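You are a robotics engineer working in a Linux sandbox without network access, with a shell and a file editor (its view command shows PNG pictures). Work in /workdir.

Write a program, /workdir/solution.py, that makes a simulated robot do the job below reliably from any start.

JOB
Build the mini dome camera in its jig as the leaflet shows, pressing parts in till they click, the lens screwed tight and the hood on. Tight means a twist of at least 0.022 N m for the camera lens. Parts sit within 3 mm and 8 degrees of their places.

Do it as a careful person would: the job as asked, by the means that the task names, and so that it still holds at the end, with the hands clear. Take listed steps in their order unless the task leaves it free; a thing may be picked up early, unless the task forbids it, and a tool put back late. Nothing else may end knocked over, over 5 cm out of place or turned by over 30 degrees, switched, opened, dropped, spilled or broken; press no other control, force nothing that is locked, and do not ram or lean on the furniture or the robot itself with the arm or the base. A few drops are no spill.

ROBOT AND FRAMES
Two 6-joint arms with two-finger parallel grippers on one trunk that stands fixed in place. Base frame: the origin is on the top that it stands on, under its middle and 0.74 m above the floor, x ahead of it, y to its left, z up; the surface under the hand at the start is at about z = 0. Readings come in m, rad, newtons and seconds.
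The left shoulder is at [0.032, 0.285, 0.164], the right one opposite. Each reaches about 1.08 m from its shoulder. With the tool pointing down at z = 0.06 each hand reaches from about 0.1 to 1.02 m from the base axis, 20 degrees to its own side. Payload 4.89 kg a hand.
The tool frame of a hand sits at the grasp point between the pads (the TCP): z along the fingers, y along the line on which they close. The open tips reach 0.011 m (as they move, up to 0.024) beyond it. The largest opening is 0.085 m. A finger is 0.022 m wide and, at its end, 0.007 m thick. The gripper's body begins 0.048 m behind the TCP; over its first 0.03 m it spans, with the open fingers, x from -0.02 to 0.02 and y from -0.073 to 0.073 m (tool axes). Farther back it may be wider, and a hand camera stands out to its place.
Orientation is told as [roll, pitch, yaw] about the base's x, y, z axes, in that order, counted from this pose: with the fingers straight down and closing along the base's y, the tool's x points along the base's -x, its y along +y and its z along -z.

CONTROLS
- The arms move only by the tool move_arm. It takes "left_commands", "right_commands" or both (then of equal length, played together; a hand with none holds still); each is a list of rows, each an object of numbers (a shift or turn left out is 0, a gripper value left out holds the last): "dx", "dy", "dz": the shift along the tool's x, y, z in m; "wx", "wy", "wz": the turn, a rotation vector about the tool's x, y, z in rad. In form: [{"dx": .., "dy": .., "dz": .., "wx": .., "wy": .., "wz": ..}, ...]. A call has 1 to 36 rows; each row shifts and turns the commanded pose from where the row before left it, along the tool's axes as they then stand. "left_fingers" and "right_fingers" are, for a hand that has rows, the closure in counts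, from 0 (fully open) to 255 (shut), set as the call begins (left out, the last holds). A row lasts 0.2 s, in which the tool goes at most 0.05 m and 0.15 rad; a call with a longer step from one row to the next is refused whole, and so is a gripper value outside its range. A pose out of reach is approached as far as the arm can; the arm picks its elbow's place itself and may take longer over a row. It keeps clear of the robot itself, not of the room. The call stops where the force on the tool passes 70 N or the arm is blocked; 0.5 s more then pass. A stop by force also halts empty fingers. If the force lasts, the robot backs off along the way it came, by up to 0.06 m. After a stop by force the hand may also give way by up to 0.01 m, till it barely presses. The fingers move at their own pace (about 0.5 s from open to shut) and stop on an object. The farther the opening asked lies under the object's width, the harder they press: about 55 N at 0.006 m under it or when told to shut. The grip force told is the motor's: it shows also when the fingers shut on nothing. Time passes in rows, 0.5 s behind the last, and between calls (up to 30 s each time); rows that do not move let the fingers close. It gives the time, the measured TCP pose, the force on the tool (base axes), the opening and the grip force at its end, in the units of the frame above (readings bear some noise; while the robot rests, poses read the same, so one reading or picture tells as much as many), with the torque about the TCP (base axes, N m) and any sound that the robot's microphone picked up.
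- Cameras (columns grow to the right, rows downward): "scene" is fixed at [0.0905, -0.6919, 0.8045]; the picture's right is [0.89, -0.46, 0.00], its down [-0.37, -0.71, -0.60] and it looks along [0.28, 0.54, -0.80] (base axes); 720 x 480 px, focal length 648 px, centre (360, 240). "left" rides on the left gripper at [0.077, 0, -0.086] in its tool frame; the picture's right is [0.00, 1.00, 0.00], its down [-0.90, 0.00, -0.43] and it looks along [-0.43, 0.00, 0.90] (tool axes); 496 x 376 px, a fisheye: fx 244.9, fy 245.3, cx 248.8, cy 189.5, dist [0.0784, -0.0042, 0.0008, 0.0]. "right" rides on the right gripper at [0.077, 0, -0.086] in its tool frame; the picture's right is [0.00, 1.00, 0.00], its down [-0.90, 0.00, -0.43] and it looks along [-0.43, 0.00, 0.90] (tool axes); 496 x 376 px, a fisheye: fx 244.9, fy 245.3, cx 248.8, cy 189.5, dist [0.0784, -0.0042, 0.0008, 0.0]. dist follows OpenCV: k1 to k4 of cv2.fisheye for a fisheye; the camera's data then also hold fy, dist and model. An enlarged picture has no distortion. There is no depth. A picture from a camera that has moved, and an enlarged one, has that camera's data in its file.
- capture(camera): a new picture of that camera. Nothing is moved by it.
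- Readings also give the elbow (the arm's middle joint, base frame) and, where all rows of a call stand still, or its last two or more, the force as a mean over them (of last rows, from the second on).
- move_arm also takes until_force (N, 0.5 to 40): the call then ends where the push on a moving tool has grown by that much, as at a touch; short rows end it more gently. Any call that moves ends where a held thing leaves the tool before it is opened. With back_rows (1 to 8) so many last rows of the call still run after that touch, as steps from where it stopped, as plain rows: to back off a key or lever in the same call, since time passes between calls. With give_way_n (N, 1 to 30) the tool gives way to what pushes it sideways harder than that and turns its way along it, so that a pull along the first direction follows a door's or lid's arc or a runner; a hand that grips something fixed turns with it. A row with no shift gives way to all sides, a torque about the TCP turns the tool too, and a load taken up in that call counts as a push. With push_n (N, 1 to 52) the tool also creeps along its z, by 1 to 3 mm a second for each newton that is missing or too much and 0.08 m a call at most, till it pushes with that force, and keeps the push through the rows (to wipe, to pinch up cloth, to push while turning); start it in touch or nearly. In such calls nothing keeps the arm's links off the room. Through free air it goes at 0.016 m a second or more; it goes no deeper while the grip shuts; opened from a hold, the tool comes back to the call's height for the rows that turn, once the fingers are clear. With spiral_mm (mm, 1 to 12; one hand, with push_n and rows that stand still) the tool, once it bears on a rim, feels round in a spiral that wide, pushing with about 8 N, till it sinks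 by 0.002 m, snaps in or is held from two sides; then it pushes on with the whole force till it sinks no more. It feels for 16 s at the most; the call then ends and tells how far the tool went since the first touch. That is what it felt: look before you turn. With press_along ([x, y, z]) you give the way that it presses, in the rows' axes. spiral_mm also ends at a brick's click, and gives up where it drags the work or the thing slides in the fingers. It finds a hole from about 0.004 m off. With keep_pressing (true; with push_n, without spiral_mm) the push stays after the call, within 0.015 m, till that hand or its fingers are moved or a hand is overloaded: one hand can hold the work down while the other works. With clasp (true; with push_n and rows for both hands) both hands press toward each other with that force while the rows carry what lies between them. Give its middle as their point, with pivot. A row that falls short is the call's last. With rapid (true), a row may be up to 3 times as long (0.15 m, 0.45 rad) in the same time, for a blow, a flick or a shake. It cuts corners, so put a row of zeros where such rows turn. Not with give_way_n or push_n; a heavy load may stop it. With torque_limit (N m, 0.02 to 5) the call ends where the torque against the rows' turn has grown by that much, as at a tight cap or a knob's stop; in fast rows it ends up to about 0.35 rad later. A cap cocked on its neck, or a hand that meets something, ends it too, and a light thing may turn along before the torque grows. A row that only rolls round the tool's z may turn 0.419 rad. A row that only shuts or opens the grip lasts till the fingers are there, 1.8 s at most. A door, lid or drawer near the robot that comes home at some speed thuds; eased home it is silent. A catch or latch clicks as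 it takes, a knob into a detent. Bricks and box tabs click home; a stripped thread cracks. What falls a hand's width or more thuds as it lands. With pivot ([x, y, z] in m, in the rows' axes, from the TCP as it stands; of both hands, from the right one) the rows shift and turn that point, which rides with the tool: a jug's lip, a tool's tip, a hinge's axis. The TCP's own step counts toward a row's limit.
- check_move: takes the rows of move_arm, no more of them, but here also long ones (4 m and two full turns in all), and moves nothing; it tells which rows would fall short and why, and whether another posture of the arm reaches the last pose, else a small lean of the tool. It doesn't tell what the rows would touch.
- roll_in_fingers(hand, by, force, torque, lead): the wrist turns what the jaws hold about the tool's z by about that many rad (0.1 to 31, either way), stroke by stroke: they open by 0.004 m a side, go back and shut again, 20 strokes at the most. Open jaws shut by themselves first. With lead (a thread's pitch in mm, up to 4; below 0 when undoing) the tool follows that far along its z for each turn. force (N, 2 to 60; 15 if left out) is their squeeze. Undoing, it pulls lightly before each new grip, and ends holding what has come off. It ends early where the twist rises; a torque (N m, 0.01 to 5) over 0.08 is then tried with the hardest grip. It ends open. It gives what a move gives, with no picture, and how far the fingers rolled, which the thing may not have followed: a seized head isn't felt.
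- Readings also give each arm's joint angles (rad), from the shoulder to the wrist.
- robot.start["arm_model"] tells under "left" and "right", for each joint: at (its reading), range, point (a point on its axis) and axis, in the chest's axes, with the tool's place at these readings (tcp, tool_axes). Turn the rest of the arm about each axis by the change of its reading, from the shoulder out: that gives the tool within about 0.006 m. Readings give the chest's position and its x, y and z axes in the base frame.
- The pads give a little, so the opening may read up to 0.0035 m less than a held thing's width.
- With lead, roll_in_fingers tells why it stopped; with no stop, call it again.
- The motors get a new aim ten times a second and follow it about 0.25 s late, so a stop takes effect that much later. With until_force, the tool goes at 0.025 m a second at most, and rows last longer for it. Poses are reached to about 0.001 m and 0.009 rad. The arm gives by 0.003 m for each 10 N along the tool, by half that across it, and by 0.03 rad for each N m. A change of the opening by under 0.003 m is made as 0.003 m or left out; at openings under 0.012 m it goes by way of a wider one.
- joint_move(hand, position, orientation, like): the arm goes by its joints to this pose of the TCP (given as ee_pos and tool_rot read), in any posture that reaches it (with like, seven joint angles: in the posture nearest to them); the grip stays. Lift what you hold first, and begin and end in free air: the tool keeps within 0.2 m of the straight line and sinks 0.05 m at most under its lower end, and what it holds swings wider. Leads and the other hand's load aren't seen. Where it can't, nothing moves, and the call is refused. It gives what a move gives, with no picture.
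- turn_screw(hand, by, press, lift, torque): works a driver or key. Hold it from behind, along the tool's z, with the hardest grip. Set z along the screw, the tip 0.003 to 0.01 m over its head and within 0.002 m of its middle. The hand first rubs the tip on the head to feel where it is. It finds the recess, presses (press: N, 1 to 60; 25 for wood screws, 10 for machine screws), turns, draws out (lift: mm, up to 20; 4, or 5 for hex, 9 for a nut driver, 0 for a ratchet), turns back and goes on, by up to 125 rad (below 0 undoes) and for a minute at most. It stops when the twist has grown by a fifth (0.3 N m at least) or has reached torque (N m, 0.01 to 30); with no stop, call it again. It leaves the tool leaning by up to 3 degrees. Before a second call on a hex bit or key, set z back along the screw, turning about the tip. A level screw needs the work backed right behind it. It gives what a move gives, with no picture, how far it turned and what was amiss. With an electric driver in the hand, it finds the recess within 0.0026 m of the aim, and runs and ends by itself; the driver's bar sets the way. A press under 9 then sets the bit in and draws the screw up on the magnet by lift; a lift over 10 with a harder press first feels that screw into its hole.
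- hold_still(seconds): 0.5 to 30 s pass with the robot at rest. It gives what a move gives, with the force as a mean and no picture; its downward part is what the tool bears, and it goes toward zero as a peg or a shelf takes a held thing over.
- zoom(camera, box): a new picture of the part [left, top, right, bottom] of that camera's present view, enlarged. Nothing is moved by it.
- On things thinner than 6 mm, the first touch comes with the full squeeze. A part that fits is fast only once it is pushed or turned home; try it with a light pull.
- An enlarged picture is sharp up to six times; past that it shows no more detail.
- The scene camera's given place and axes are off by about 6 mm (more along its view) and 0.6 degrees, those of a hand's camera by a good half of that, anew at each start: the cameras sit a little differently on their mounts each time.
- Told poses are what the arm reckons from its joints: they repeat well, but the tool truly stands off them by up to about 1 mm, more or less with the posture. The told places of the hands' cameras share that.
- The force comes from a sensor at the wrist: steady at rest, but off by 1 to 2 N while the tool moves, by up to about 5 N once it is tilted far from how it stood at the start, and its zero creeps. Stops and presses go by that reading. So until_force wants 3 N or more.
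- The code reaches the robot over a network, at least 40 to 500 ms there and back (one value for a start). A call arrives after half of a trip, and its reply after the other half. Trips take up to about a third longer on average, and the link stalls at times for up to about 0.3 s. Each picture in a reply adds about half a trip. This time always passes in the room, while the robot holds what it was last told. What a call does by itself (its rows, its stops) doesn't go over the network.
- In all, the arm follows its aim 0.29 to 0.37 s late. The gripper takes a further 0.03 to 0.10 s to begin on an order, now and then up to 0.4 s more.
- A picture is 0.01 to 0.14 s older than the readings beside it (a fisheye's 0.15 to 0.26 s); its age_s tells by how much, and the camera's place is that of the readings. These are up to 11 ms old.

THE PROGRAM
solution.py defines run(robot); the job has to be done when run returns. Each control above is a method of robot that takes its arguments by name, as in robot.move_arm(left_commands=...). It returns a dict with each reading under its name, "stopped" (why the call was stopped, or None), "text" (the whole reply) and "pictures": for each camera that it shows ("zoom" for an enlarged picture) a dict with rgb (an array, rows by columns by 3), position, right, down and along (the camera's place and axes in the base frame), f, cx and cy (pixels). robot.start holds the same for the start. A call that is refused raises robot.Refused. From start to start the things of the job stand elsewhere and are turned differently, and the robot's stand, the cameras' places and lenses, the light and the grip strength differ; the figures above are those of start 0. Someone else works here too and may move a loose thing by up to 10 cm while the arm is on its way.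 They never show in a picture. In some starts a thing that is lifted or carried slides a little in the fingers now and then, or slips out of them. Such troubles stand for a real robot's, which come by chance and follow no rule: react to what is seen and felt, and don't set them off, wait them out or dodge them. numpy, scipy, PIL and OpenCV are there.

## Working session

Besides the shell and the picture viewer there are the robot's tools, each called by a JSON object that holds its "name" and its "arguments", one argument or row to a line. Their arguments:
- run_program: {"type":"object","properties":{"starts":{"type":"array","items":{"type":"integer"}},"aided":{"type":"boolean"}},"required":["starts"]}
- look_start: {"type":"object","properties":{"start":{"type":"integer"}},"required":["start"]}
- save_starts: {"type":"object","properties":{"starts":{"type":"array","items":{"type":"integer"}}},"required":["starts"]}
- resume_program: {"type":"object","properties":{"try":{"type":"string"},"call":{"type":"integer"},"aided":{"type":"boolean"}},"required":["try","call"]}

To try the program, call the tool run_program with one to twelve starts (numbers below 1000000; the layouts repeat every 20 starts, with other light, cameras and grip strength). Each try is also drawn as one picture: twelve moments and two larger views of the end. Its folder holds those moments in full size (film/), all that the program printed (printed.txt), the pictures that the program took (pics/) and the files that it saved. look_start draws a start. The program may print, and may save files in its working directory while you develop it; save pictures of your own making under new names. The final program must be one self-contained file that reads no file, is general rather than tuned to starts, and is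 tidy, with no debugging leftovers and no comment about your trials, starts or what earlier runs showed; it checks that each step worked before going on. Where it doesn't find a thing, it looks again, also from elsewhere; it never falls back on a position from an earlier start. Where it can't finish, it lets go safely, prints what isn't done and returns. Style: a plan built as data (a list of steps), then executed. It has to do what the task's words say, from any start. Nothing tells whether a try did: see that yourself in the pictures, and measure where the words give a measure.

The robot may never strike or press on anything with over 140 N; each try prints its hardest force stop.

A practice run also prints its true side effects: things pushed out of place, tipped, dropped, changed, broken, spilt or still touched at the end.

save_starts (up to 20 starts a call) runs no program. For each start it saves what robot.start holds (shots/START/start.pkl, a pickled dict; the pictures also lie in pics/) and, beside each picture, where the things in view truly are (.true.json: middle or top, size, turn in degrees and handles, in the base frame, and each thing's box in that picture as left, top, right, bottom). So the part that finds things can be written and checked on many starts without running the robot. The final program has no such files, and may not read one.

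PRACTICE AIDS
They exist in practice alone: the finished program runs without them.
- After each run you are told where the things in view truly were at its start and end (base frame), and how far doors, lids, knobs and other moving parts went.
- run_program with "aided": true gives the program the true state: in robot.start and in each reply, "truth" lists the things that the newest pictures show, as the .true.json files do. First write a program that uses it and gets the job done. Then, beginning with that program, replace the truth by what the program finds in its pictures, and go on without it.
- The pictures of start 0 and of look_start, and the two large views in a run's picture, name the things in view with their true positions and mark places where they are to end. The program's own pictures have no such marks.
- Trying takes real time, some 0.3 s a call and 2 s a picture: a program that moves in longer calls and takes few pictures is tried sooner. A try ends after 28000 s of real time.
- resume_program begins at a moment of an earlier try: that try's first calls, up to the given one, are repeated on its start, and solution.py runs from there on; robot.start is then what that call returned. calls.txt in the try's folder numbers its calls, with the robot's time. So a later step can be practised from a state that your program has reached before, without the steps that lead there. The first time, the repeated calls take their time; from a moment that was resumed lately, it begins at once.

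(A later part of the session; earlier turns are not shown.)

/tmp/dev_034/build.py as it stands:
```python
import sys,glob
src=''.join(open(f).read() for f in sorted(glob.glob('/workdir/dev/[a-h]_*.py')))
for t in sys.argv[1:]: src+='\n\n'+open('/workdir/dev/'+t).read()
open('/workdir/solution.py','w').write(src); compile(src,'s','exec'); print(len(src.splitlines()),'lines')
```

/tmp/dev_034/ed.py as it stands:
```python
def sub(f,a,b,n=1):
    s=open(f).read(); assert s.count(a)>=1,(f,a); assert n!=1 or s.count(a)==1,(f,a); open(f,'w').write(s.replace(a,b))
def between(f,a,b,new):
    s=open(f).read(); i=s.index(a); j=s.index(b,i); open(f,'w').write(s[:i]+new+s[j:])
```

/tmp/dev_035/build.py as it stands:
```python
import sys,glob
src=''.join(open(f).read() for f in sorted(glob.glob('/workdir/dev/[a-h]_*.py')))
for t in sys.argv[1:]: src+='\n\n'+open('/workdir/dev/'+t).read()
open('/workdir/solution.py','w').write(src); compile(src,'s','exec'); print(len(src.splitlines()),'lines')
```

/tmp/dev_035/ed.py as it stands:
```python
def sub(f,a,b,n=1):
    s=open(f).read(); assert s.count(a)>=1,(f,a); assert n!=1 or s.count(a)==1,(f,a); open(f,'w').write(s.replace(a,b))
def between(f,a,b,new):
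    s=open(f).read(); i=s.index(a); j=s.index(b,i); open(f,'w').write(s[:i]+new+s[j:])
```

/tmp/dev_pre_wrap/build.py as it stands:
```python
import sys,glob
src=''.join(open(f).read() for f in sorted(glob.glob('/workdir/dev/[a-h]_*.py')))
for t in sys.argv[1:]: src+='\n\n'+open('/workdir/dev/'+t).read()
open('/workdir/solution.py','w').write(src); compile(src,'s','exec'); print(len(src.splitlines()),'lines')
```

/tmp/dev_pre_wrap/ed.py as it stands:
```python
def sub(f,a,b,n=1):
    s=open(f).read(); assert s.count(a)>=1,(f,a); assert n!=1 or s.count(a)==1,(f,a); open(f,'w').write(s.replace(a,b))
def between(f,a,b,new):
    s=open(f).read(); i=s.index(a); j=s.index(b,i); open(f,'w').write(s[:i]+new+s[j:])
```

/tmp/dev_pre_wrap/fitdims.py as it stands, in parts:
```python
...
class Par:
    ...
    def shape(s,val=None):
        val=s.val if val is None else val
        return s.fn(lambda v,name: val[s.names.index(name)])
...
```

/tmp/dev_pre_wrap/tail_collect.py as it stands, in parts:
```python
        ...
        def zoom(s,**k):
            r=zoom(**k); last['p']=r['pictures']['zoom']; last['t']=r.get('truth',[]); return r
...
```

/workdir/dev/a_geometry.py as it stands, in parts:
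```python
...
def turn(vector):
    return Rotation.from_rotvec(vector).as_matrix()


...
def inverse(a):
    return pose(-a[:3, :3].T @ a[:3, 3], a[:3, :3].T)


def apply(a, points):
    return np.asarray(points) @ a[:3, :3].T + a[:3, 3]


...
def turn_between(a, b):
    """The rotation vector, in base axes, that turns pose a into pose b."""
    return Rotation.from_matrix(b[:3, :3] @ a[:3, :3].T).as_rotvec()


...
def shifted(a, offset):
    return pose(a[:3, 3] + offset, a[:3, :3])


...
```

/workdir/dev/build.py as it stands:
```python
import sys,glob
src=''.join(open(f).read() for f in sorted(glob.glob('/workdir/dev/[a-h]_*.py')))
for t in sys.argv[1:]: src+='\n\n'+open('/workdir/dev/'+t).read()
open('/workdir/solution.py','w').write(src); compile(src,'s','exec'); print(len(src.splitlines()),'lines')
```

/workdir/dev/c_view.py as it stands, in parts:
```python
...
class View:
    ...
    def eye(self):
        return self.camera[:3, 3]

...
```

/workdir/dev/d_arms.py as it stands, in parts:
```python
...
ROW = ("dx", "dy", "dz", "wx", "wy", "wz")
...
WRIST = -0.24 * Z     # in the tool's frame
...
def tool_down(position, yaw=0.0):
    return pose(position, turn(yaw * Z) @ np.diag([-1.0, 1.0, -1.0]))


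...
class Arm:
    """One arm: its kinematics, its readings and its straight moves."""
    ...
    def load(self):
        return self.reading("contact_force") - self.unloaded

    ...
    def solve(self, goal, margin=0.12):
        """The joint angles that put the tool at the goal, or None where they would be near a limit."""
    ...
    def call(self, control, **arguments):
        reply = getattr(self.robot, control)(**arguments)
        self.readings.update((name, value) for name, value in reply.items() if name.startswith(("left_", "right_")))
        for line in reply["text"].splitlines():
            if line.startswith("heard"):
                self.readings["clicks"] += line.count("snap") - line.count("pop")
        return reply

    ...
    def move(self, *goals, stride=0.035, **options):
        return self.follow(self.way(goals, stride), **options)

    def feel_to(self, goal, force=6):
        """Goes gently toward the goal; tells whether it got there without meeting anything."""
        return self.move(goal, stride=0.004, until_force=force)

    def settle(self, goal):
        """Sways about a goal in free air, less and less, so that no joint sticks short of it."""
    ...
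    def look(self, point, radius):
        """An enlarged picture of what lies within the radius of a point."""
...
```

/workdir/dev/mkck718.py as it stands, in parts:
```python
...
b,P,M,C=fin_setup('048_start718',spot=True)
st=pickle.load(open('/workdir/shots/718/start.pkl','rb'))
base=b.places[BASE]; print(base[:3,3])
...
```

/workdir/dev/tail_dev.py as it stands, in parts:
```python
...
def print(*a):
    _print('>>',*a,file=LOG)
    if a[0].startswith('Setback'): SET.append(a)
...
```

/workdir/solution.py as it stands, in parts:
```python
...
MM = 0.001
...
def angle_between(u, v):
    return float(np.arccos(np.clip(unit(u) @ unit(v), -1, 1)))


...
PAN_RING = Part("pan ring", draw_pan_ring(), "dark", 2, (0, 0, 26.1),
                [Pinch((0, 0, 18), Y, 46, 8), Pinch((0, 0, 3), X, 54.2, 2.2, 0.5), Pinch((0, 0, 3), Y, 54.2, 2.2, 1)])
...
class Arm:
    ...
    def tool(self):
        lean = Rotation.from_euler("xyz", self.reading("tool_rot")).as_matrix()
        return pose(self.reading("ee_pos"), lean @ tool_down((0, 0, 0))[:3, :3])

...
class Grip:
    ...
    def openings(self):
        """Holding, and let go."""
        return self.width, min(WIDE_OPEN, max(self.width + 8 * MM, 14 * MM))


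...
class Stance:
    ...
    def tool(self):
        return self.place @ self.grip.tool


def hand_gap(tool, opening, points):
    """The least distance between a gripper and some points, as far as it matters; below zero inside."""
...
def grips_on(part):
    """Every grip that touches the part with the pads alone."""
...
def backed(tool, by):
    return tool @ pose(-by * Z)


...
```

View /tmp/o3.png

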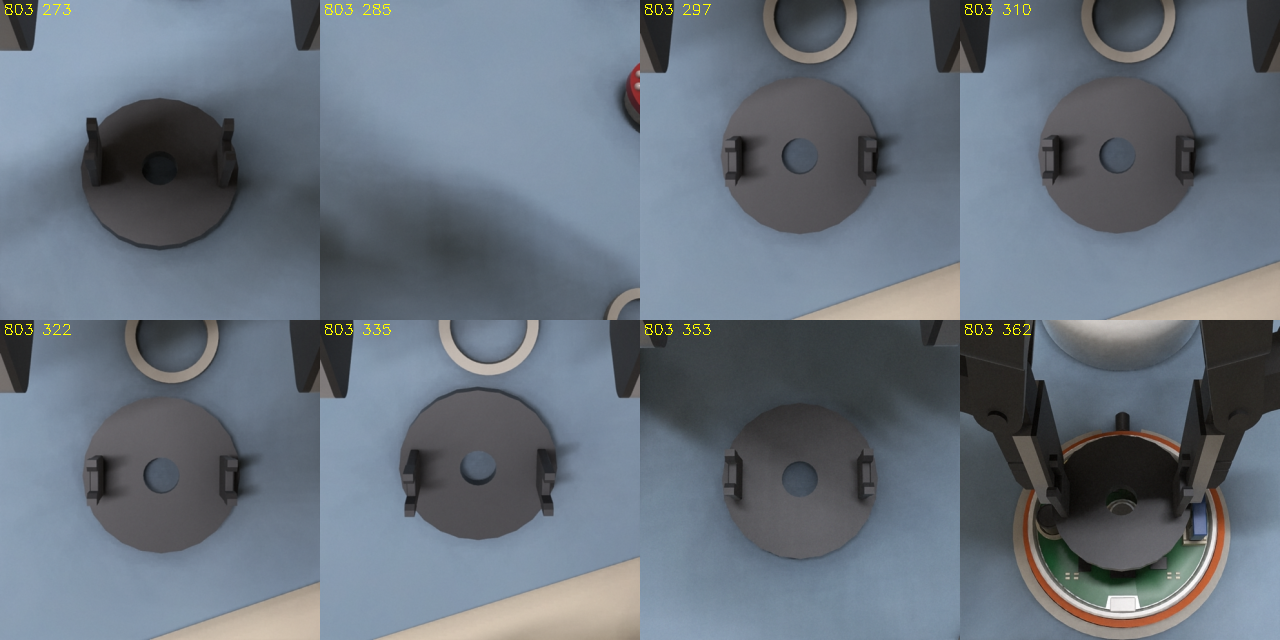

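```bash
cd /workdir/dev; python3 - <<'EOF'
from tools import *
for part in (PAN_RING,):
  for g in grips_on(part):
    t=np.degrees(angle_between(g.tool[:3,2],-Z))
    if t<50 and g.tool[0,2]>=-1e-6 and g.tool[1,1]>0.5:
        print(g.pinch.width,round(t),round(g.cost,2),(g.tool[:3,3]*1000).round(1),[[round(1000*hand_gap(backed(g.tool,-d*MM),o,part.cloud),1) for o in (g.width+1.5*MM,g.openings[1])] for d in (0,.5,1)])
EOF
cat > tail_probe2.py <<'EOF'
def run(robot):
    print({k:v for k,v in robot.start.items() if k.startswith('right_') or k=='stopped'})
EOF
python3 build.py tail_probe2.py
```

```text
46 0 0.06 [ 0.   0.  31.6] [[np.float64(0.8), np.float64(4.0)], [np.float64(0.8), np.float64(4.0)], [np.float64(0.8), np.float64(4.0)]]
46 0 0.9 [ 0.   0.  32.8] [[np.float64(0.8), np.float64(4.0)], [np.float64(0.8), np.float64(4.0)], [np.float64(0.8), np.float64(4.0)]]
46 0 0.46 [ 8.   0.  31.6] [[np.float64(0.8), np.float64(4.0)], [np.float64(0.8), np.float64(4.0)], [np.float64(0.8), np.float64(4.0)]]
46 0 1.3 [ 8.   0.  32.8] [[np.float64(0.8), np.float64(4.0)], [np.float64(0.8), np.float64(4.0)], [np.float64(0.8), np.float64(4.0)]]
46 0 0.46 [-8.   0.  31.6] [[np.float64(0.8), np.float64(4.0)], [np.float64(0.8), np.float64(4.0)], [np.float64(0.8), np.float64(4.0)]]
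46 0 1.3 [-8.   0.  32.8] [[np.float64(0.8), np.float64(4.0)], [np.float64(0.8), np.float64(4.0)], [np.float64(0.8), np.float64(4.0)]]
46 45 0.46 [-3.9  0.  33.2] [[np.float64(0.8), np.float64(4.0)], [np.float64(0.8), np.float64(4.0)], [np.float64(0.8), np.float64(4.0)]]
46 45 1.3 [-4.8  0.  34.1] [[np.float64(0.8), np.float64(4.0)], [np.float64(0.8), np.float64(4.0)], [np.float64(0.8), np.float64(4.0)]]
46 30 1.37 [-7.4  0.  30.8] [[np.float64(0.8), np.float64(2.0)], [np.float64(0.4), np.float64(1.7)], [np.float64(0.2), np.float64(1.4)]]
46 30 0.46 [ 0.2  0.  33.7] [[np.float64(0.8), np.float64(4.0)], [np.float64(0.8), np.float64(4.0)], [np.float64(0.8), np.float64(4.0)]]
46 30 1.3 [-0.4  0.  34.8] [[np.float64(0.8), np.float64(4.0)], [np.float64(0.8), np.float64(4.0)], [np.float64(0.8), np.float64(4.0)]]
46 15 0.17 [-3.5  0.  31.1] [[np.float64(0.8), np.float64(3.3)], [np.float64(0.8), np.float64(2.8)], [np.float64(0.8), np.float64(2.4)]]
46 15 0.9 [-3.8  0.  32.3] [[np.float64(0.8), np.float64(4.0)], [np.float64(0.8), np.float64(4.0)], [np.float64(0.8), np.float64(3.5)]]
46 15 0.46 [ 4.2  0.  33.2] [[np.float64(0.8), np.float64(4.0)], [np.float64(0.8), np.float64(4.0)], [np.float64(0.8), np.float64(4.0)]]
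46 15 1.3 [ 3.9  0.  34.3] [[np.float64(0.8), np.float64(4.0)], [np.float64(0.8), np.float64(4.0)], [np.float64(0.8), np.float64(4.0)]]
46 15 0.57 [-11.2   0.   29. ] [[np.float64(0.4), np.float64(3.3)], [np.float64(0.3), np.float64(2.8)], [np.float64(-0.2), np.float64(2.4)]]
46 15 1.3 [-11.5   0.   30.2] [[np.float64(0.8), np.float64(4.0)], [np.float64(0.8), np.float64(3.9)], [np.float64(0.6), np.float64(3.5)]]
46 7 0.06 [-1.7  0.  31.5] [[np.float64(0.8), np.float64(4.0)], [np.float64(0.8), np.float64(4.0)], [np.float64(0.8), np.float64(3.6)]]
46 7 0.9 [-1.8  0.  32.6] [[np.float64(0.8), np.float64(4.0)], [np.float64(0.8), np.float64(4.0)], [np.float64(0.8), np.float64(4.0)]]
46 7 0.46 [ 6.3  0.  32.4] [[np.float64(0.8), np.float64(4.0)], [np.float64(0.8), np.float64(4.0)], [np.float64(0.8), np.float64(4.0)]]
46 7 1.3 [ 6.1  0.  33.6] [[np.float64(0.8), np.float64(4.0)], [np.float64(0.8), np.float64(4.0)], [np.float64(0.8), np.float64(4.0)]]
46 7 0.46 [-9.6  0.  30.5] [[np.float64(0.8), np.float64(4.0)], [np.float64(0.8), np.float64(4.0)], [np.float64(0.8), np.float64(3.6)]]
46 7 1.3 [-9.7  0.  31.7] [[np.float64(0.8), np.float64(4.0)], [np.float64(0.8), np.float64(4.0)], [np.float64(0.8), np.float64(4.0)]]
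54.2 0 1.06 [ 0.   0.  20.9] [[np.float64(0.8), np.float64(4.0)], [np.float64(0.8), np.float64(4.0)], [np.float64(0.8), np.float64(4.0)]]
54.2 0 1.9 [ 0.   0.  22.1] [[np.float64(0.8), np.float64(4.0)], [np.float64(0.8), np.float64(4.0)], [np.float64(0.8), np.float64(4.0)]]
54.2 0 1.46 [ 8.   0.  20.9] [[np.float64(0.8), np.float64(4.0)], [np.float64(0.8), np.float64(4.0)], [np.float64(0.8), np.float64(4.0)]]
54.2 0 2.3 [ 8.   0.  22.1] [[np.float64(0.8), np.float64(4.0)], [np.float64(0.8), np.float64(4.0)], [np.float64(0.8), np.float64(4.0)]]
54.2 0 1.46 [-8.   0.  20.9] [[np.float64(0.8), np.float64(4.0)], [np.float64(0.8), np.float64(4.0)], [np.float64(0.8), np.float64(4.0)]]
54.2 0 2.3 [-8.   0.  22.1] [[np.float64(0.8), np.float64(4.0)], [np.float64(0.8), np.float64(4.0)], [np.float64(0.8), np.float64(4.0)]]
54.2 45 1.06 [-12.6   0.   15.6] [[np.float64(0.8), np.float64(4.0)], [np.float64(0.8), np.float64(4.0)], [np.float64(0.8), np.float64(4.0)]]
54.2 45 1.9 [-13.5   0.   16.5] [[np.float64(0.8), np.float64(4.0)], [np.float64(0.8), np.float64(4.0)], [np.float64(0.8), np.float64(4.0)]]
54.2 45 1.46 [-7.   0.  21.3] [[np.float64(0.8), np.float64(4.0)], [np.float64(0.8), np.float64(4.0)], [np.float64(0.8), np.float64(4.0)]]
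54.2 45 2.3 [-7.8  0.  22.1] [[np.float64(0.8), np.float64(4.0)], [np.float64(0.8), np.float64(4.0)], [np.float64(0.8), np.float64(4.0)]]
54.2 45 1.46 [-18.3   0.   10. ] [[np.float64(0.8), np.float64(4.0)], [np.float64(0.8), np.float64(4.0)], [np.float64(0.8), np.float64(4.0)]]
54.2 45 2.3 [-19.1   0.   10.8] [[np.float64(0.8), np.float64(4.0)], [np.float64(0.8), np.float64(4.0)], [np.float64(0.8), np.float64(4.0)]]
54.2 30 1.06 [-8.9  0.  18.5] [[np.float64(0.8), np.float64(4.0)], [np.float64(0.8), np.float64(4.0)], [np.float64(0.8), np.float64(4.0)]]
54.2 30 1.9 [-9.5  0.  19.5] [[np.float64(0.8), np.float64(4.0)], [np.float64(0.8), np.float64(4.0)], [np.float64(0.8), np.float64(4.0)]]
54.2 30 1.46 [-2.   0.  22.5] [[np.float64(0.8), np.float64(4.0)], [np.float64(0.8), np.float64(4.0)], [np.float64(0.8), np.float64(4.0)]]
54.2 30 2.3 [-2.6  0.  23.5] [[np.float64(0.8), np.float64(4.0)], [np.float64(0.8), np.float64(4.0)], [np.float64(0.8), np.float64(4.0)]]
54.2 30 1.46 [-15.9   0.   14.5] [[np.float64(0.8), np.float64(4.0)], [np.float64(0.8), np.float64(4.0)], [np.float64(0.8), np.float64(4.0)]]
54.2 30 2.3 [-16.5   0.   15.5] [[np.float64(0.8), np.float64(4.0)], [np.float64(0.8), np.float64(4.0)], [np.float64(0.8), np.float64(4.0)]]
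54.2 15 1.06 [-4.6  0.  20.3] [[np.float64(0.8), np.float64(4.0)], [np.float64(0.8), np.float64(4.0)], [np.float64(0.8), np.float64(4.0)]]
54.2 15 1.9 [-4.9  0.  21.4] [[np.float64(0.8), np.float64(4.0)], [np.float64(0.8), np.float64(4.0)], [np.float64(0.8), np.float64(4.0)]]
54.2 15 1.46 [ 3.1  0.  22.3] [[np.float64(0.8), np.float64(4.0)], [np.float64(0.8), np.float64(4.0)], [np.float64(0.8), np.float64(4.0)]]
54.2 15 2.3 [ 2.8  0.  23.5] [[np.float64(0.8), np.float64(4.0)], [np.float64(0.8), np.float64(4.0)], [np.float64(0.8), np.float64(4.0)]]
54.2 15 1.46 [-12.4   0.   18.2] [[np.float64(0.8), np.float64(4.0)], [np.float64(0.8), np.float64(4.0)], [np.float64(0.8), np.float64(4.0)]]
54.2 15 2.3 [-12.7   0.   19.4] [[np.float64(0.8), np.float64(4.0)], [np.float64(0.8), np.float64(4.0)], [np.float64(0.8), np.float64(4.0)]]
54.2 7 1.06 [-2.2  0.  20.7] [[np.float64(0.8), np.float64(4.0)], [np.float64(0.8), np.float64(4.0)], [np.float64(0.8), np.float64(4.0)]]
54.2 7 1.9 [-2.3  0.  21.9] [[np.float64(0.8), np.float64(4.0)], [np.float64(0.8), np.float64(4.0)], [np.float64(0.8), np.float64(4.0)]]
54.2 7 1.46 [ 5.8  0.  21.7] [[np.float64(0.8), np.float64(4.0)], [np.float64(0.8), np.float64(4.0)], [np.float64(0.8), np.float64(4.0)]]
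54.2 7 2.3 [ 5.6  0.  22.9] [[np.float64(0.8), np.float64(4.0)], [np.float64(0.8), np.float64(4.0)], [np.float64(0.8), np.float64(4.0)]]
54.2 7 1.46 [-10.1   0.   19.8] [[np.float64(0.8), np.float64(4.0)], [np.float64(0.8), np.float64(4.0)], [np.float64(0.8), np.float64(4.0)]]
54.2 7 2.3 [-10.3   0.   21. ] [[np.float64(0.8), np.float64(4.0)], [np.float64(0.8), np.float64(4.0)], [np.float64(0.8), np.float64(4.0)]]
1938 lines
```

{"name": "resume_program", "arguments": {
  "try": "055_start803",
  "call": 302,
  "aided": true
}}

```text
start 803: the program ran to its end; ended at 827 s after 0 calls; force stops 0; side effects: none; picture: runs/056_start803/film.png
truly, at the start (base frame, m): sealing ring middle [0.37, 0.163, 0.028], turned -90.0 degrees; infrared lamp ring middle [0.35, -0.3, 0.021], turned -90.0 degrees; dome liner middle [0.293, -0.424, 0.022], turned 116.0 degrees; round circuit board middle [0.388, 0.081, 0.023], turned -157.0 degrees; power module middle [0.253, -0.023, 0.011], turned 106.0 degrees; speaker middle [0.25, 0.105, 0.015], turned -121.0 degrees; microphone middle [0.262, 0.011, 0.012], turned 73.0 degrees; pan ring middle [0.275, -0.246, 0.024], turned -116.0 degrees; camera eyeball middle [0.402, -0.417, 0.022], turned -31.0 degrees; image sensor middle [0.444, -0.197, 0.017], turned -67.0 degrees; camera lens middle [0.402, -0.249, 0.016], turned 37.0 degrees; mini dome hood middle [0.39, -0.12, 0.047], turned -90.0 degrees; dome leaflet middle [0.57, -0.12, 0.133], turned -90.0 degrees; dome kit board middle [0.305, -0.12, 0.011], turned -90.0 degrees; mini dome base middle [0.252, -0.12, 0.024], turned -90.0 degrees
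truly, at the end (base frame, m): sealing ring middle [0.245, -0.121, 0.02], turned -95.0 degrees; dome liner middle [0.293, -0.424, 0.022], turned 116.0 degrees; round circuit board middle [0.245, -0.121, 0.029], turned -90.0 degrees; power module middle [0.245, -0.155, 0.032], turned 90.0 degrees; speaker middle [0.245, -0.088, 0.03], turned -172.0 degrees; microphone middle [0.268, -0.097, 0.031], turned 164.0 degrees; pan ring middle [0.211, -0.311, 0.024], turned -109.0 degrees; camera eyeball middle [0.402, -0.417, 0.022], turned -31.0 degrees; image sensor middle [0.444, -0.197, 0.017], turned -67.0 degrees; camera lens middle [0.402, -0.249, 0.016], turned 37.0 degrees; mini dome hood middle [0.39, -0.12, 0.047], turned -90.0 degrees; mini dome base middle [0.252, -0.121, 0.024], turned -90.0 degrees; dome kit board middle [0.305, -0.12, 0.011], turned -90.0 degrees; dome leaflet middle [0.57, -0.12, 0.133], turned -90.0 degrees
{'stopped': None, 'right_ee_pos': [0.2133, -0.3122, 0.0456], 'right_tool_rot': [-0.007, 0.523, -0.341], 'right_contact_force': [1.1, -0.6, 0.4], 'right_ft_torque': [0.06, 0.13, 0.01], 'right_grip_width': 0.0544, 'right_gripper_force': 0.1, 'right_joint angles': [-0.253, -0.326, 0.0, 2.628, 1.777, 1.534, 0.075], 'right_elbow': [-0.07, -0.3791, 0.566]}
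```

```bash
cd /workdir/dev; python3 build.py; grep -n "fumbles" ../solution.py
```

```text
1934 lines
893:        self.fumbles = Counter()   # how often each pinch didn't hold
1231:        doubt = 0.5 * max(0, self.bench.fumbles[grip.pinch] - 1)
1356:            self.bench.fumbles[arm.grip.pinch] += 1
1518:        tool = backed(stance.tool, -0.5 * MM * min(2, self.bench.fumbles[grip.pinch]))
1529:            self.bench.fumbles[grip.pinch] += 1
```

```bash
cd /workdir/dev; cat > tail_probe2.py <<'EOF'
def run(robot):
    import pickle
    R=dict(pickle.load(open('/workdir/shots/718/start.pkl','rb')),clicks=0); arm=Arm(robot,R,'right')
    R.update({k:v for k,v in robot.start.items() if k.startswith(('left_','right_'))})
    L=open('log.txt','w',buffering=1)
    def check(goals,stride=0.05):
        way=arm.way(goals,stride); steps=[inverse(a)@b for a,b in zip(way,way[1:])]
        rows=[dict(zip(ROW,np.r_[s[:3,3],turn_between(np.eye(4),s)].tolist())) for s in steps]
        return robot.check_move(right_commands=rows[:36])['text'],way
    print(arm.limits.round(2).tolist(),arm.shoulders,file=L)
    print(check([backed(arm.tool,-0.006)],0.002)[0],file=L)
    arm.move(shifted(arm.tool,[0.06,0,0.15]),tool_down([0.42,-0.35,0.25]))
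    sh=arm.shoulders[0]
    for z in (0.02,0.042,0.1):
      for az in (-0.4,0.1,0.6,1.0):
        for tilt in (0,15,30,45,60):
            out=np.array([np.cos(az),np.sin(az),0])
            def T(r):
                t=tool_down([0,0,z],az); t[:3,:3]=turn(np.radians(tilt)*np.cross(Z,out))@t[:3,:3]
                return shifted(t,sh+r*out-apply(t,WRIST)*[1,1,0])
            lo,hi,why=0.18,0.36,''
            for _ in range(6):
                m=(lo+hi)/2; text,_w=check([T(m+0.05),T(m)])
                if 'every row is in reach' in text: hi=m
                else: lo=m; why=text
            j=arm.solve(T(hi),0)
            print('B',z,az,tilt,'wrist r',round(hi,3),'z',apply(T(hi),WRIST)[2].round(3),'tcp r',round(np.linalg.norm((T(hi)[:3,3]-sh)[:2]),3),None if j is None else j.round(2).tolist(),'|',why.replace('\n',' ')[:400],file=L)
EOF
python3 build.py tail_probe2.py
```

```text
1963 lines
```

{"name": "resume_program", "arguments": {
  "try": "055_start803",
  "call": 302
}}

```text
start 803: the program ran to its end; ended at 966 s after 362 calls; force stops 0; side effects: none; picture: runs/057_start803/film.png
truly, at the start (base frame, m): sealing ring middle [0.37, 0.163, 0.028], turned -90.0 degrees; infrared lamp ring middle [0.35, -0.3, 0.021], turned -90.0 degrees; dome liner middle [0.293, -0.424, 0.022], turned 116.0 degrees; round circuit board middle [0.388, 0.081, 0.023], turned -157.0 degrees; power module middle [0.253, -0.023, 0.011], turned 106.0 degrees; speaker middle [0.25, 0.105, 0.015], turned -121.0 degrees; microphone middle [0.262, 0.011, 0.012], turned 73.0 degrees; pan ring middle [0.275, -0.246, 0.024], turned -116.0 degrees; camera eyeball middle [0.402, -0.417, 0.022], turned -31.0 degrees; image sensor middle [0.444, -0.197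, 0.017], turned -67.0 degrees; camera lens middle [0.402, -0.249, 0.016], turned 37.0 degrees; mini dome hood middle [0.39, -0.12, 0.047], turned -90.0 degrees; dome leaflet middle [0.57, -0.12, 0.133], turned -90.0 degrees; dome kit board middle [0.305, -0.12, 0.011], turned -90.0 degrees; mini dome base middle [0.252, -0.12, 0.024], turned -90.0 degrees
truly, at the end (base frame, m): sealing ring middle [0.245, -0.121, 0.02], turned -95.0 degrees; infrared lamp ring middle [0.35, -0.3, 0.021], turned -90.0 degrees; dome liner middle [0.293, -0.424, 0.022], turned 116.0 degrees; round circuit board middle [0.245, -0.121, 0.029], turned -90.0 degrees; power module middle [0.245, -0.155, 0.032], turned 90.0 degrees; speaker middle [0.245, -0.088, 0.03], turned -172.0 degrees; microphone middle [0.268, -0.097, 0.031], turned 164.0 degrees; pan ring middle [0.211, -0.311, 0.024], turned -109.0 degrees; camera eyeball middle [0.402, -0.417, 0.022], turned -31.0 degrees; image sensor middle [0.444, -0.197, 0.017], turned -67.0 degrees; camera lens middle [0.402, -0.249, 0.016], turned 37.0 degrees; mini dome hood middle [0.39, -0.12, 0.047], turned -90.0 degrees; dome leaflet middle [0.57, -0.12, 0.133], turned -90.0 degrees; dome kit board middle [0.305, -0.12, 0.011], turned -90.0 degrees; mini dome base middle [0.252, -0.121, 0.024], turned -90.0 degrees
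```

```bash
cd /workdir/dev; python3 build.py; grep -v "^B" ../runs/057_start803/log.txt | cut -c1-600; grep "^B" ../runs/057_start803/log.txt | cut -d'|' -f1; grep "^B" ../runs/057_start803/log.txt | cut -d'|' -f2 | sed 's/[0-9.]\+/N/g' | cut -c1-260 | sort | uniq -c
```

```text
1934 lines
[[-2.97, 2.97], [-1.66, 1.95], [0.03, 2.86], [-1.15, 4.76], [-2.97, 2.97], [-3.05, 3.05]] [[ 0.06 -0.42  0.  ]
 [ 0.06  0.42  0.  ]]
every row is in reach
B 0.02 -0.4 0 wrist r 0.253 z 0.26 tcp r 0.253 [-0.96, -0.31, 2.78, 2.47, 1.57, -0.56] 
B 0.02 -0.4 15 wrist r 0.239 z 0.252 tcp r 0.177 [-0.99, -0.44, 2.78, 2.13, 1.72, -0.58] 
B 0.02 -0.4 30 wrist r 0.239 z 0.228 tcp r 0.119 [-0.99, -0.39, 2.77, 1.94, 1.85, -0.53] 
B 0.02 -0.4 45 wrist r 0.27 z 0.19 tcp r 0.1 [-0.92, -0.13, 2.69, 1.85, 1.93, -0.38] 
B 0.02 -0.4 60 wrist r 0.307 z 0.14 tcp r 0.099 [-0.85, 0.16, 2.57, 1.73, 1.96, -0.24] 
B 0.02 0.1 0 wrist r 0.253 z 0.26 tcp r 0.253 [-0.46, -0.31, 2.78, 2.47, 1.57, -0.56] 
B 0.02 0.1 15 wrist r 0.239 z 0.252 tcp r 0.177 [-0.49, -0.44, 2.78, 2.13, 1.72, -0.58] 
B 0.02 0.1 30 wrist r 0.239 z 0.228 tcp r 0.119 [-0.49, -0.39, 2.77, 1.94, 1.85, -0.53] 
B 0.02 0.1 45 wrist r 0.27 z 0.19 tcp r 0.1 [-0.42, -0.12, 2.69, 1.85, 1.93, -0.38] 
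B 0.02 0.1 60 wrist r 0.307 z 0.14 tcp r 0.099 [-0.35, 0.15, 2.57, 1.73, 1.96, -0.24] 
B 0.02 0.6 0 wrist r 0.253 z 0.26 tcp r 0.253 [0.04, -0.31, 2.78, 2.47, 1.57, -0.56] 
B 0.02 0.6 15 wrist r 0.242 z 0.252 tcp r 0.18 [0.01, -0.42, 2.77, 2.13, 1.71, -0.57] 
B 0.02 0.6 30 wrist r 0.242 z 0.228 tcp r 0.122 [0.02, -0.37, 2.76, 1.94, 1.85, -0.52] 
B 0.02 0.6 45 wrist r 0.273 z 0.19 tcp r 0.103 [0.09, -0.12, 2.68, 1.85, 1.92, -0.38] 
B 0.02 0.6 60 wrist r 0.307 z 0.14 tcp r 0.099 [0.15, 0.15, 2.57, 1.73, 1.96, -0.24] 
B 0.02 1.0 0 wrist r 0.253 z 0.26 tcp r 0.253 [0.44, -0.31, 2.78, 2.47, 1.57, -0.56] 
B 0.02 1.0 15 wrist r 0.242 z 0.252 tcp r 0.18 [0.41, -0.42, 2.77, 2.13, 1.71, -0.57] 
B 0.02 1.0 30 wrist r 0.242 z 0.228 tcp r 0.122 [0.42, -0.37, 2.77, 1.94, 1.85, -0.52] 
B 0.02 1.0 45 wrist r 0.267 z 0.19 tcp r 0.097 [0.48, -0.13, 2.7, 1.85, 1.93, -0.39] 
B 0.02 1.0 60 wrist r 0.304 z 0.14 tcp r 0.096 [0.55, 0.15, 2.58, 1.73, 1.96, -0.24] 
B 0.042 -0.4 0 wrist r 0.233 z 0.282 tcp r 0.233 [-1.01, -0.52, 2.78, 2.26, 1.57, -0.61] 
B 0.042 -0.4 15 wrist r 0.219 z 0.274 tcp r 0.157 [-1.06, -0.65, 2.77, 1.91, 1.73, -0.64] 
B 0.042 -0.4 30 wrist r 0.242 z 0.25 tcp r 0.122 [-0.98, -0.46, 2.72, 1.81, 1.85, -0.52] 
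B 0.042 -0.4 45 wrist r 0.29 z 0.212 tcp r 0.12 [-0.88, -0.15, 2.61, 1.73, 1.9, -0.35] 
B 0.042 -0.4 60 wrist r 0.329 z 0.162 tcp r 0.121 [-0.82, 0.12, 2.49, 1.6, 1.93, -0.22] 
B 0.042 0.1 0 wrist r 0.236 z 0.282 tcp r 0.236 [-0.5, -0.51, 2.77, 2.27, 1.57, -0.6] 
B 0.042 0.1 15 wrist r 0.219 z 0.274 tcp r 0.157 [-0.56, -0.65, 2.77, 1.91, 1.73, -0.64] 
B 0.042 0.1 30 wrist r 0.245 z 0.25 tcp r 0.125 [-0.48, -0.45, 2.72, 1.82, 1.85, -0.51] 
B 0.042 0.1 45 wrist r 0.29 z 0.212 tcp r 0.12 [-0.38, -0.15, 2.61, 1.74, 1.9, -0.35] 
B 0.042 0.1 60 wrist r 0.329 z 0.162 tcp r 0.121 [-0.32, 0.12, 2.49, 1.6, 1.93, -0.22] 
B 0.042 0.6 0 wrist r 0.236 z 0.282 tcp r 0.236 [-0.0, -0.51, 2.77, 2.27, 1.57, -0.6] 
B 0.042 0.6 15 wrist r 0.222 z 0.274 tcp r 0.16 [-0.05, -0.63, 2.77, 1.93, 1.73, -0.63] 
B 0.042 0.6 30 wrist r 0.242 z 0.25 tcp r 0.122 [0.02, -0.46, 2.72, 1.81, 1.85, -0.52] 
B 0.042 0.6 45 wrist r 0.292 z 0.212 tcp r 0.123 [0.13, -0.14, 2.6, 1.74, 1.9, -0.35] 
B 0.042 0.6 60 wrist r 0.332 z 0.162 tcp r 0.124 [0.19, 0.13, 2.48, 1.6, 1.93, -0.22] 
B 0.042 1.0 0 wrist r 0.236 z 0.282 tcp r 0.236 [0.4, -0.51, 2.77, 2.27, 1.57, -0.6] 
B 0.042 1.0 15 wrist r 0.222 z 0.274 tcp r 0.16 [0.35, -0.63, 2.77, 1.93, 1.73, -0.63] 
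B 0.042 1.0 30 wrist r 0.245 z 0.25 tcp r 0.125 [0.42, -0.45, 2.72, 1.82, 1.85, -0.51] 
B 0.042 1.0 45 wrist r 0.287 z 0.212 tcp r 0.117 [0.52, -0.16, 2.62, 1.73, 1.91, -0.36] 
B 0.042 1.0 60 wrist r 0.329 z 0.162 tcp r 0.121 [0.58, 0.12, 2.49, 1.6, 1.93, -0.22] 
B 0.1 -0.4 0 wrist r 0.194 z 0.34 tcp r 0.194 [-1.16, -0.95, 2.7, 1.75, 1.57, -0.76] 
B 0.1 -0.4 15 wrist r 0.219 z 0.332 tcp r 0.157 [-1.05, -0.78, 2.64, 1.65, 1.73, -0.64] 
B 0.1 -0.4 30 wrist r 0.25 z 0.308 tcp r 0.13 [-0.96, -0.58, 2.59, 1.56, 1.84, -0.5] 
B 0.1 -0.4 45 wrist r 0.276 z 0.27 tcp r 0.106 [-0.9, -0.37, 2.55, 1.46, 1.92, -0.37] 
B 0.1 -0.4 60 wrist r 0.309 z 0.22 tcp r 0.102 [-0.84, -0.11, 2.48, 1.37, 1.95, -0.23] 
B 0.1 0.1 0 wrist r 0.188 z 0.34 tcp r 0.188 [-0.69, -0.99, 2.7, 1.71, 1.57, -0.79] 
B 0.1 0.1 15 wrist r 0.219 z 0.332 tcp r 0.157 [-0.55, -0.78, 2.64, 1.65, 1.73, -0.64] 
B 0.1 0.1 30 wrist r 0.25 z 0.308 tcp r 0.13 [-0.46, -0.58, 2.59, 1.56, 1.84, -0.5] 
B 0.1 0.1 45 wrist r 0.276 z 0.27 tcp r 0.106 [-0.41, -0.37, 2.55, 1.46, 1.92, -0.37] 
B 0.1 0.1 60 wrist r 0.295 z 0.22 tcp r 0.087 [-0.37, -0.16, 2.52, 1.36, 1.97, -0.25] 
B 0.1 0.6 0 wrist r 0.191 z 0.34 tcp r 0.191 [-0.18, -0.97, 2.7, 1.73, 1.57, -0.78] 
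B 0.1 0.6 15 wrist r 0.219 z 0.332 tcp r 0.157 [-0.06, -0.78, 2.64, 1.65, 1.73, -0.64] 
B 0.1 0.6 30 wrist r 0.25 z 0.308 tcp r 0.13 [0.04, -0.58, 2.59, 1.56, 1.84, -0.5] 
B 0.1 0.6 45 wrist r 0.276 z 0.27 tcp r 0.106 [0.09, -0.38, 2.55, 1.45, 1.92, -0.37] 
B 0.1 0.6 60 wrist r 0.295 z 0.22 tcp r 0.087 [0.13, -0.15, 2.52, 1.37, 1.97, -0.25] 
B 0.1 1.0 0 wrist r 0.191 z 0.34 tcp r 0.191 [0.22, -0.97, 2.7, 1.73, 1.57, -0.78] 
B 0.1 1.0 15 wrist r 0.219 z 0.332 tcp r 0.157 [0.35, -0.78, 2.64, 1.65, 1.73, -0.64] 
B 0.1 1.0 30 wrist r 0.25 z 0.308 tcp r 0.13 [0.44, -0.58, 2.59, 1.56, 1.84, -0.5] 
B 0.1 1.0 45 wrist r 0.276 z 0.27 tcp r 0.106 [0.49, -0.38, 2.55, 1.45, 1.92, -0.37] 
B 0.1 1.0 60 wrist r 0.295 z 0.22 tcp r 0.087 [0.53, -0.15, 2.52, 1.37, 1.97, -0.25] 
      6  right hand would fall short: row N (row N: the arm would meet the robot's body; short by N m and N rad; no clear posture reaches the last pose from here)
     19  right hand would fall short: row N (row N: the arm would meet the robot's body; short by N m and N rad; no clear posture reaches the last pose from here; it does with the tool turned by [-N, -N, N] rad about the base axes)
      2  right hand would fall short: row N (row N: the arm would meet the robot's body; short by N m and N rad; no clear posture reaches the last pose from here; it does with the tool turned by [-N, N, -N] rad about the base axes)
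     27  right hand would fall short: row N (row N: the arm would meet the robot's body; short by N m and N rad; no clear posture reaches the last pose from here; it does with the tool turned by [-N, N, N] rad about the base axes)
      6  right hand would fall short: row N (row N: the arm would meet the robot's body; short by N m and N rad; no clear posture reaches the last pose from here; it does with the tool turned by [N, N, -N] rad about the base axes)
```

```bash
cd /workdir/dev; cat > tail_probe2.py <<'EOF'
def run(robot):
    import pickle
    R=dict(pickle.load(open('/workdir/shots/718/start.pkl','rb')),clicks=0); arm=Arm(robot,R,'right')
    R.update({k:v for k,v in robot.start.items() if k.startswith(('left_','right_'))})
    L=open('log.txt','w',buffering=1)
    def brief(r): print((np.array(r['right_ee_pos'])*1000).round(1),r['right_contact_force'],r['right_ft_torque'],r['right_grip_width'],r['right_gripper_force'],[l[:200] for l in r['text'].splitlines() if not l.startswith(('left','right','chest','clock'))],file=L)
    brief(robot.start); call=arm.call
    def spy(c,**k):
        r=call(c,**k)
        if c!='zoom': brief(r)
        return r
    arm.call=spy
    arm.look(arm.tool[:3,3],0.06); robot.zoom(camera='scene',box=[200,180,500,400])
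    tool=backed(arm.tool,-0.005); near=backed(tool,0.012)
    print('on',file=L); arm.feel_to(tool); arm.look(arm.tool[:3,3],0.06)
    for k in range(2):
        print('again',file=L); arm.move(backed(tool,0.05)); arm.feel_to(near,8); arm.settle(near); print('in',file=L); arm.feel_to(tool)
EOF
python3 build.py tail_probe2.py
```

```text
1953 lines
```

{"name": "resume_program", "arguments": {
  "try": "055_start803",
  "call": 302
}}

```text
start 803: the program ran to its end; ended at 852 s after 13 calls; force stops 0; side effects: none; picture: runs/058_start803/film.png
truly, at the start (base frame, m): sealing ring middle [0.37, 0.163, 0.028], turned -90.0 degrees; infrared lamp ring middle [0.35, -0.3, 0.021], turned -90.0 degrees; dome liner middle [0.293, -0.424, 0.022], turned 116.0 degrees; round circuit board middle [0.388, 0.081, 0.023], turned -157.0 degrees; power module middle [0.253, -0.023, 0.011], turned 106.0 degrees; speaker middle [0.25, 0.105, 0.015], turned -121.0 degrees; microphone middle [0.262, 0.011, 0.012], turned 73.0 degrees; pan ring middle [0.275, -0.246, 0.024], turned -116.0 degrees; camera eyeball middle [0.402, -0.417, 0.022], turned -31.0 degrees; image sensor middle [0.444, -0.197, 0.017], turned -67.0 degrees; camera lens middle [0.402, -0.249, 0.016], turned 37.0 degrees; mini dome hood middle [0.39, -0.12, 0.047], turned -90.0 degrees; dome leaflet middle [0.57, -0.12, 0.133], turned -90.0 degrees; dome kit board middle [0.305, -0.12, 0.011], turned -90.0 degrees; mini dome base middle [0.252, -0.12, 0.024], turned -90.0 degrees
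truly, at the end (base frame, m): sealing ring middle [0.245, -0.121, 0.02], turned -95.0 degrees; infrared lamp ring middle [0.35, -0.3, 0.021], turned -90.0 degrees; dome liner middle [0.293, -0.424, 0.022], turned 116.0 degrees; round circuit board middle [0.245, -0.121, 0.029], turned -90.0 degrees; power module middle [0.245, -0.155, 0.032], turned 90.0 degrees; speaker middle [0.245, -0.088, 0.03], turned -172.0 degrees; microphone middle [0.268, -0.097, 0.031], turned 164.0 degrees; pan ring middle [0.211, -0.311, 0.024], turned -109.0 degrees; camera eyeball middle [0.402, -0.417, 0.022], turned -31.0 degrees; image sensor middle [0.444, -0.197, 0.017], turned -67.0 degrees; camera lens middle [0.402, -0.249, 0.016], turned 37.0 degrees; mini dome hood middle [0.39, -0.12, 0.047], turned -90.0 degrees; mini dome base middle [0.252, -0.121, 0.024], turned -90.0 degrees; dome kit board middle [0.305, -0.12, 0.011], turned -90.0 degrees; dome leaflet middle [0.57, -0.12, 0.133], turned -90.0 degrees
```

```bash
cd /workdir/dev; python3 build.py; cut -c1-330 ../runs/058_start803/log.txt; python3 - <<'EOF'
import glob,cv2,numpy as np
fs=sorted(glob.glob('/workdir/runs/058_start803/pics/*zoom*.png'))
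ims=[cv2.imread(f) for f in fs]
cv2.imwrite('/tmp/o4.png',np.hstack([cv2.resize(i,(int(i.shape[1]*420/i.shape[0]),420)) for i in ims]))
EOF
```

```text
1934 lines
[ 213.3 -312.2   45.6] [1.1, -0.6, 0.4] [0.06, 0.13, 0.01] 0.0544 0.1 []
on
[ 213.3 -312.2   45.7] [1.1, -0.7, 0.7] [0.06, 0.1, 0.02] 0.0544 0.0 []
again
[ 234.2 -318.9   84.7] [0.7, -0.7, -0.3] [0.07, 0.11, -0.02] 0.0544 0.1 []
[ 217.7 -313.1   51.2] [0.8, -0.8, 0.4] [0.08, 0.08, 0.0] 0.0544 0.0 []
[ 216.3 -313.3   51.6] [0.8, -0.6, 0.2] [0.05, 0.08, 0.0] 0.0544 0.1 []
in
[ 213.2 -312.9   46.4] [1.2, -0.5, 0.5] [0.03, 0.13, 0.04] 0.0544 0.1 []
again
[ 233.9 -319.    84. ] [0.5, -0.4, -0.1] [0.03, 0.07, 0.01] 0.0544 0.1 []
[ 217.3 -312.7   52.5] [1.0, -0.5, 0.1] [0.05, 0.12, 0.02] 0.0544 0.0 []
[ 216.6 -313.9   51.3] [0.9, -0.8, 0.1] [0.08, 0.11, 0.0] 0.0544 0.1 []
[ 216.3 -313.2   51.5] [1.0, -0.8, -0.3] [0.09, 0.16, 0.0] 0.0544 0.1 []
in
[ 213.5 -312.    45.2] [0.9, -0.6, 0.1] [0.07, 0.12, 0.02] 0.0544 0.1 []
```

View /tmp/o4.png

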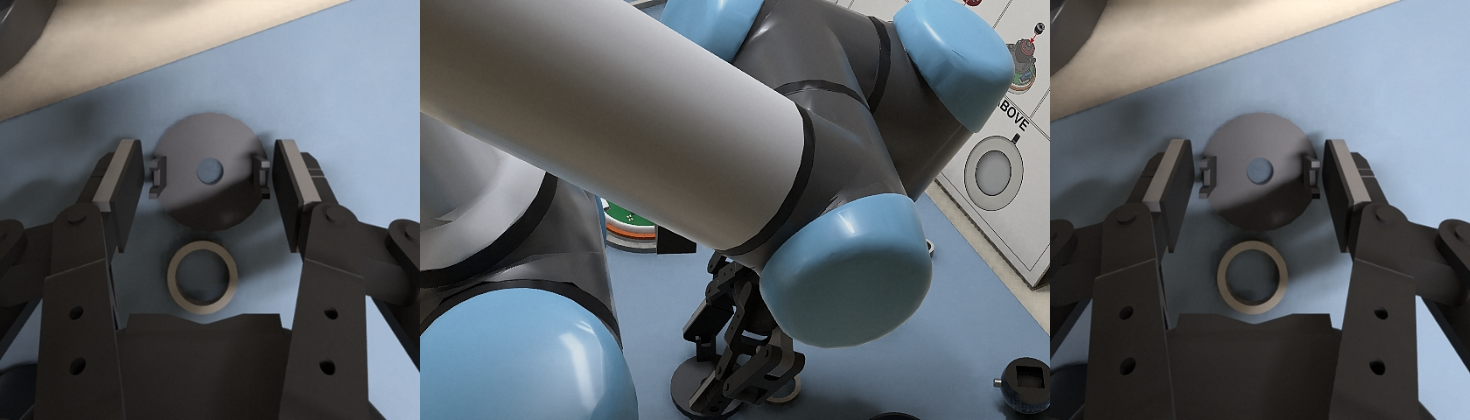

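```bash
cd /workdir/dev; python3 - <<'EOF'
from ed import *
s=open('tail_probe2.py').read()
s=s.replace("if not l.startswith(('left','right','chest','clock'))]","if not l.startswith(('left_','right_','chest','clock'))],r['stopped']").replace('l[:200]','l[:400]')
s=s[:s.index("    arm.look(arm.tool[:3,3],0.06); robot.zoom")]+'''    tool=backed(arm.tool,-0.005); near=backed(tool,0.012)
    print('on',file=L); arm.feel_to(tool)
    print('plain',file=L); arm.move(tool)
    for d in (2,4,6,8,12,16): print(d,robot.check_move(right_commands=[{'dz':d*MM}])['text'][:300],file=L)
'''
open('tail_probe2.py','w').write(s)
EOF
python3 build.py tail_probe2.py
```

```text
1952 lines
```

{"name": "resume_program", "arguments": {
  "try": "055_start803",
  "call": 302
}}

```text
start 803: the program ran to its end; ended at 832 s after 8 calls; force stops 0; side effects: none; picture: runs/059_start803/film.png
truly, at the start (base frame, m): sealing ring middle [0.37, 0.163, 0.028], turned -90.0 degrees; infrared lamp ring middle [0.35, -0.3, 0.021], turned -90.0 degrees; dome liner middle [0.293, -0.424, 0.022], turned 116.0 degrees; round circuit board middle [0.388, 0.081, 0.023], turned -157.0 degrees; power module middle [0.253, -0.023, 0.011], turned 106.0 degrees; speaker middle [0.25, 0.105, 0.015], turned -121.0 degrees; microphone middle [0.262, 0.011, 0.012], turned 73.0 degrees; pan ring middle [0.275, -0.246, 0.024], turned -116.0 degrees; camera eyeball middle [0.402, -0.417, 0.022], turned -31.0 degrees; image sensor middle [0.444, -0.197, 0.017], turned -67.0 degrees; camera lens middle [0.402, -0.249, 0.016], turned 37.0 degrees; mini dome hood middle [0.39, -0.12, 0.047], turned -90.0 degrees; dome leaflet middle [0.57, -0.12, 0.133], turned -90.0 degrees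; dome kit board middle [0.305, -0.12, 0.011], turned -90.0 degrees; mini dome base middle [0.252, -0.12, 0.024], turned -90.0 degrees
truly, at the end (base frame, m): sealing ring middle [0.245, -0.121, 0.02], turned -95.0 degrees; infrared lamp ring middle [0.35, -0.3, 0.021], turned -90.0 degrees; dome liner middle [0.293, -0.424, 0.022], turned 116.0 degrees; round circuit board middle [0.245, -0.121, 0.029], turned -90.0 degrees; power module middle [0.245, -0.155, 0.032], turned 90.0 degrees; speaker middle [0.245, -0.088, 0.03], turned -172.0 degrees; microphone middle [0.268, -0.097, 0.031], turned 164.0 degrees; pan ring middle [0.211, -0.311, 0.024], turned -109.0 degrees; camera eyeball middle [0.402, -0.417, 0.022], turned -31.0 degrees; image sensor middle [0.444, -0.197, 0.017], turned -67.0 degrees; camera lens middle [0.402, -0.249, 0.016], turned 37.0 degrees; mini dome hood middle [0.39, -0.12, 0.047], turned -90.0 degrees; mini dome base middle [0.252, -0.121, 0.024], turned -90.0 degrees; dome kit board middle [0.305, -0.12, 0.011], turned -90.0 degrees; dome leaflet middle [0.57, -0.12, 0.133], turned -90.0 degrees
```

```bash
cd /workdir/dev; python3 build.py; cut -c1-600 ../runs/059_start803/log.txt; sed -n '/^STILL/,/^class Arm/p' ../solution.py
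```

```text
1934 lines
[ 213.3 -312.2   45.6] [1.1, -0.6, 0.4] [0.06, 0.13, 0.01] 0.0544 0.1 ["right hand out of reach, approached as far as the arm can: row 3 (row 3: the arm would meet the robot's body; short by 0.004 m and 0.0 rad)", "right joints allow a turn about the tool's z of: [2.967, -3.142]"] None
on
[ 213.3 -312.2   45.6] [1.3, -0.6, 0.3] [0.05, 0.14, 0.02] 0.0544 0.2 ["right joints allow a turn about the tool's z of: [2.967, -3.142]"] None
plain
[ 213.3 -312.2   45.7] [1.0, -0.6, 0.3] [0.06, 0.12, 0.02] 0.0544 0.1 ["right hand out of reach, approached as far as the arm can: row 1 (row 1: the arm would meet the robot's body; short by 0.005 m and 0.0 rad)", "right joints allow a turn about the tool's z of: [2.967, -3.142]"] None
2 every row is in reach
4 right hand would fall short: row 1 (row 1: the arm would meet the robot's body; short by 0.004 m and 0.0 rad; no clear posture reaches the last pose from here; it does with the tool turned by [-0.209, 0.07, 0.122] rad about the base axes)
6 right hand would fall short: row 1 (row 1: the arm would meet the robot's body; short by 0.006 m and 0.0 rad; no clear posture reaches the last pose from here; it does with the tool turned by [-0.209, 0.07, 0.122] rad about the base axes)
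8 right hand would fall short: row 1 (row 1: the arm would meet the robot's body; short by 0.008 m and 0.0 rad; no clear posture reaches the last pose from here; it does with the tool turned by [-0.209, 0.07, 0.122] rad about the base axes)
12 right hand would fall short: row 1 (row 1: the arm would meet the robot's body; short by 0.012 m and 0.0 rad; no clear posture reaches the last pose from here; it does with the tool turned by [-0.209, 0.07, 0.122] rad about the base axes)
16 right hand would fall short: row 1 (row 1: the arm would meet the robot's body; short by 0.016 m and 0.0 rad; no clear posture reaches the last pose from here; it does with the tool turned by [-0.209, 0.07, 0.122] rad about the base axes)
STILL = {"dz": 0.0}
WRIST = -0.24 * Z     # in the tool's frame
ELBOW_ROOM = 0.26     # how far a wrist has to keep from the axis of either shoulder
WIDE_OPEN = 85 * MM
LIGHT, FIRM = 3.3 * MM, 7 * MM           # grips, by how far the fingers aim under a part's width
GIVE = MM * np.array([0.1, 0.1, 0.28])   # of an arm, for each newton across and along the tool


def tool_down(position, yaw=0.0):
    return pose(position, turn(yaw * Z) @ np.diag([-1.0, 1.0, -1.0]))


def tip_length(opening):
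    """How far the fingertips reach beyond the tool's origin at an opening."""
    return MM * np.interp(opening / MM, [0, 8, 18, 35, 52, 68, 85], [24, 24.4, 24.2, 23.3, 20.6, 16.8, 11.1])


@cache
def hand_boxes(opening):
    """The gripper as boxes (low corner, high corner) in the tool's frame."""
    side, tip = opening / 2 / MM, tip_length(opening) / MM
    finger = [((-11, side, tip - 6), (11, side + 7, tip)), ((-11, side, tip - 42), (11, side + 13, tip - 6)),
              ((-14, side + 2, tip - 62), (14, side + 31, tip - 40))]
    mirrored = [((low[0], -high[1], low[2]), (high[0], -low[1], high[2])) for low, high in finger]
    knuckles = 63 + 0.28 * side
    body = [((-20, -knuckles, -95), (20, knuckles, -46)), ((-40, -42, -310), (40, 42, -85)),
            ((-55, -30, -122), (-30, 30, -83)), ((38, -20, -135), (100, 20, -80))]
    return MM * np.array(finger + mirrored + body)


@cache
def hand_points(opening):
    """Points on the gripper's boxes, closest together on the fingertips."""
    clouds = []
    for number, (low, high) in enumerate(hand_boxes(opening)):
        spacing = 2.5 * MM if number in (0, 3) else 8 * MM if number < 6 else 25 * MM
        lines = [np.linspace(start, end, int((end - start) / spacing) + 2) for start, end in zip(low, high)]
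        grid = np.stack(np.meshgrid(*lines), -1).reshape(-1, 3)
        clouds.append(grid[(np.isclose(grid, low) | np.isclose(grid, high)).sum(1) > 1])
    return np.vstack(clouds)


class Arm:
```

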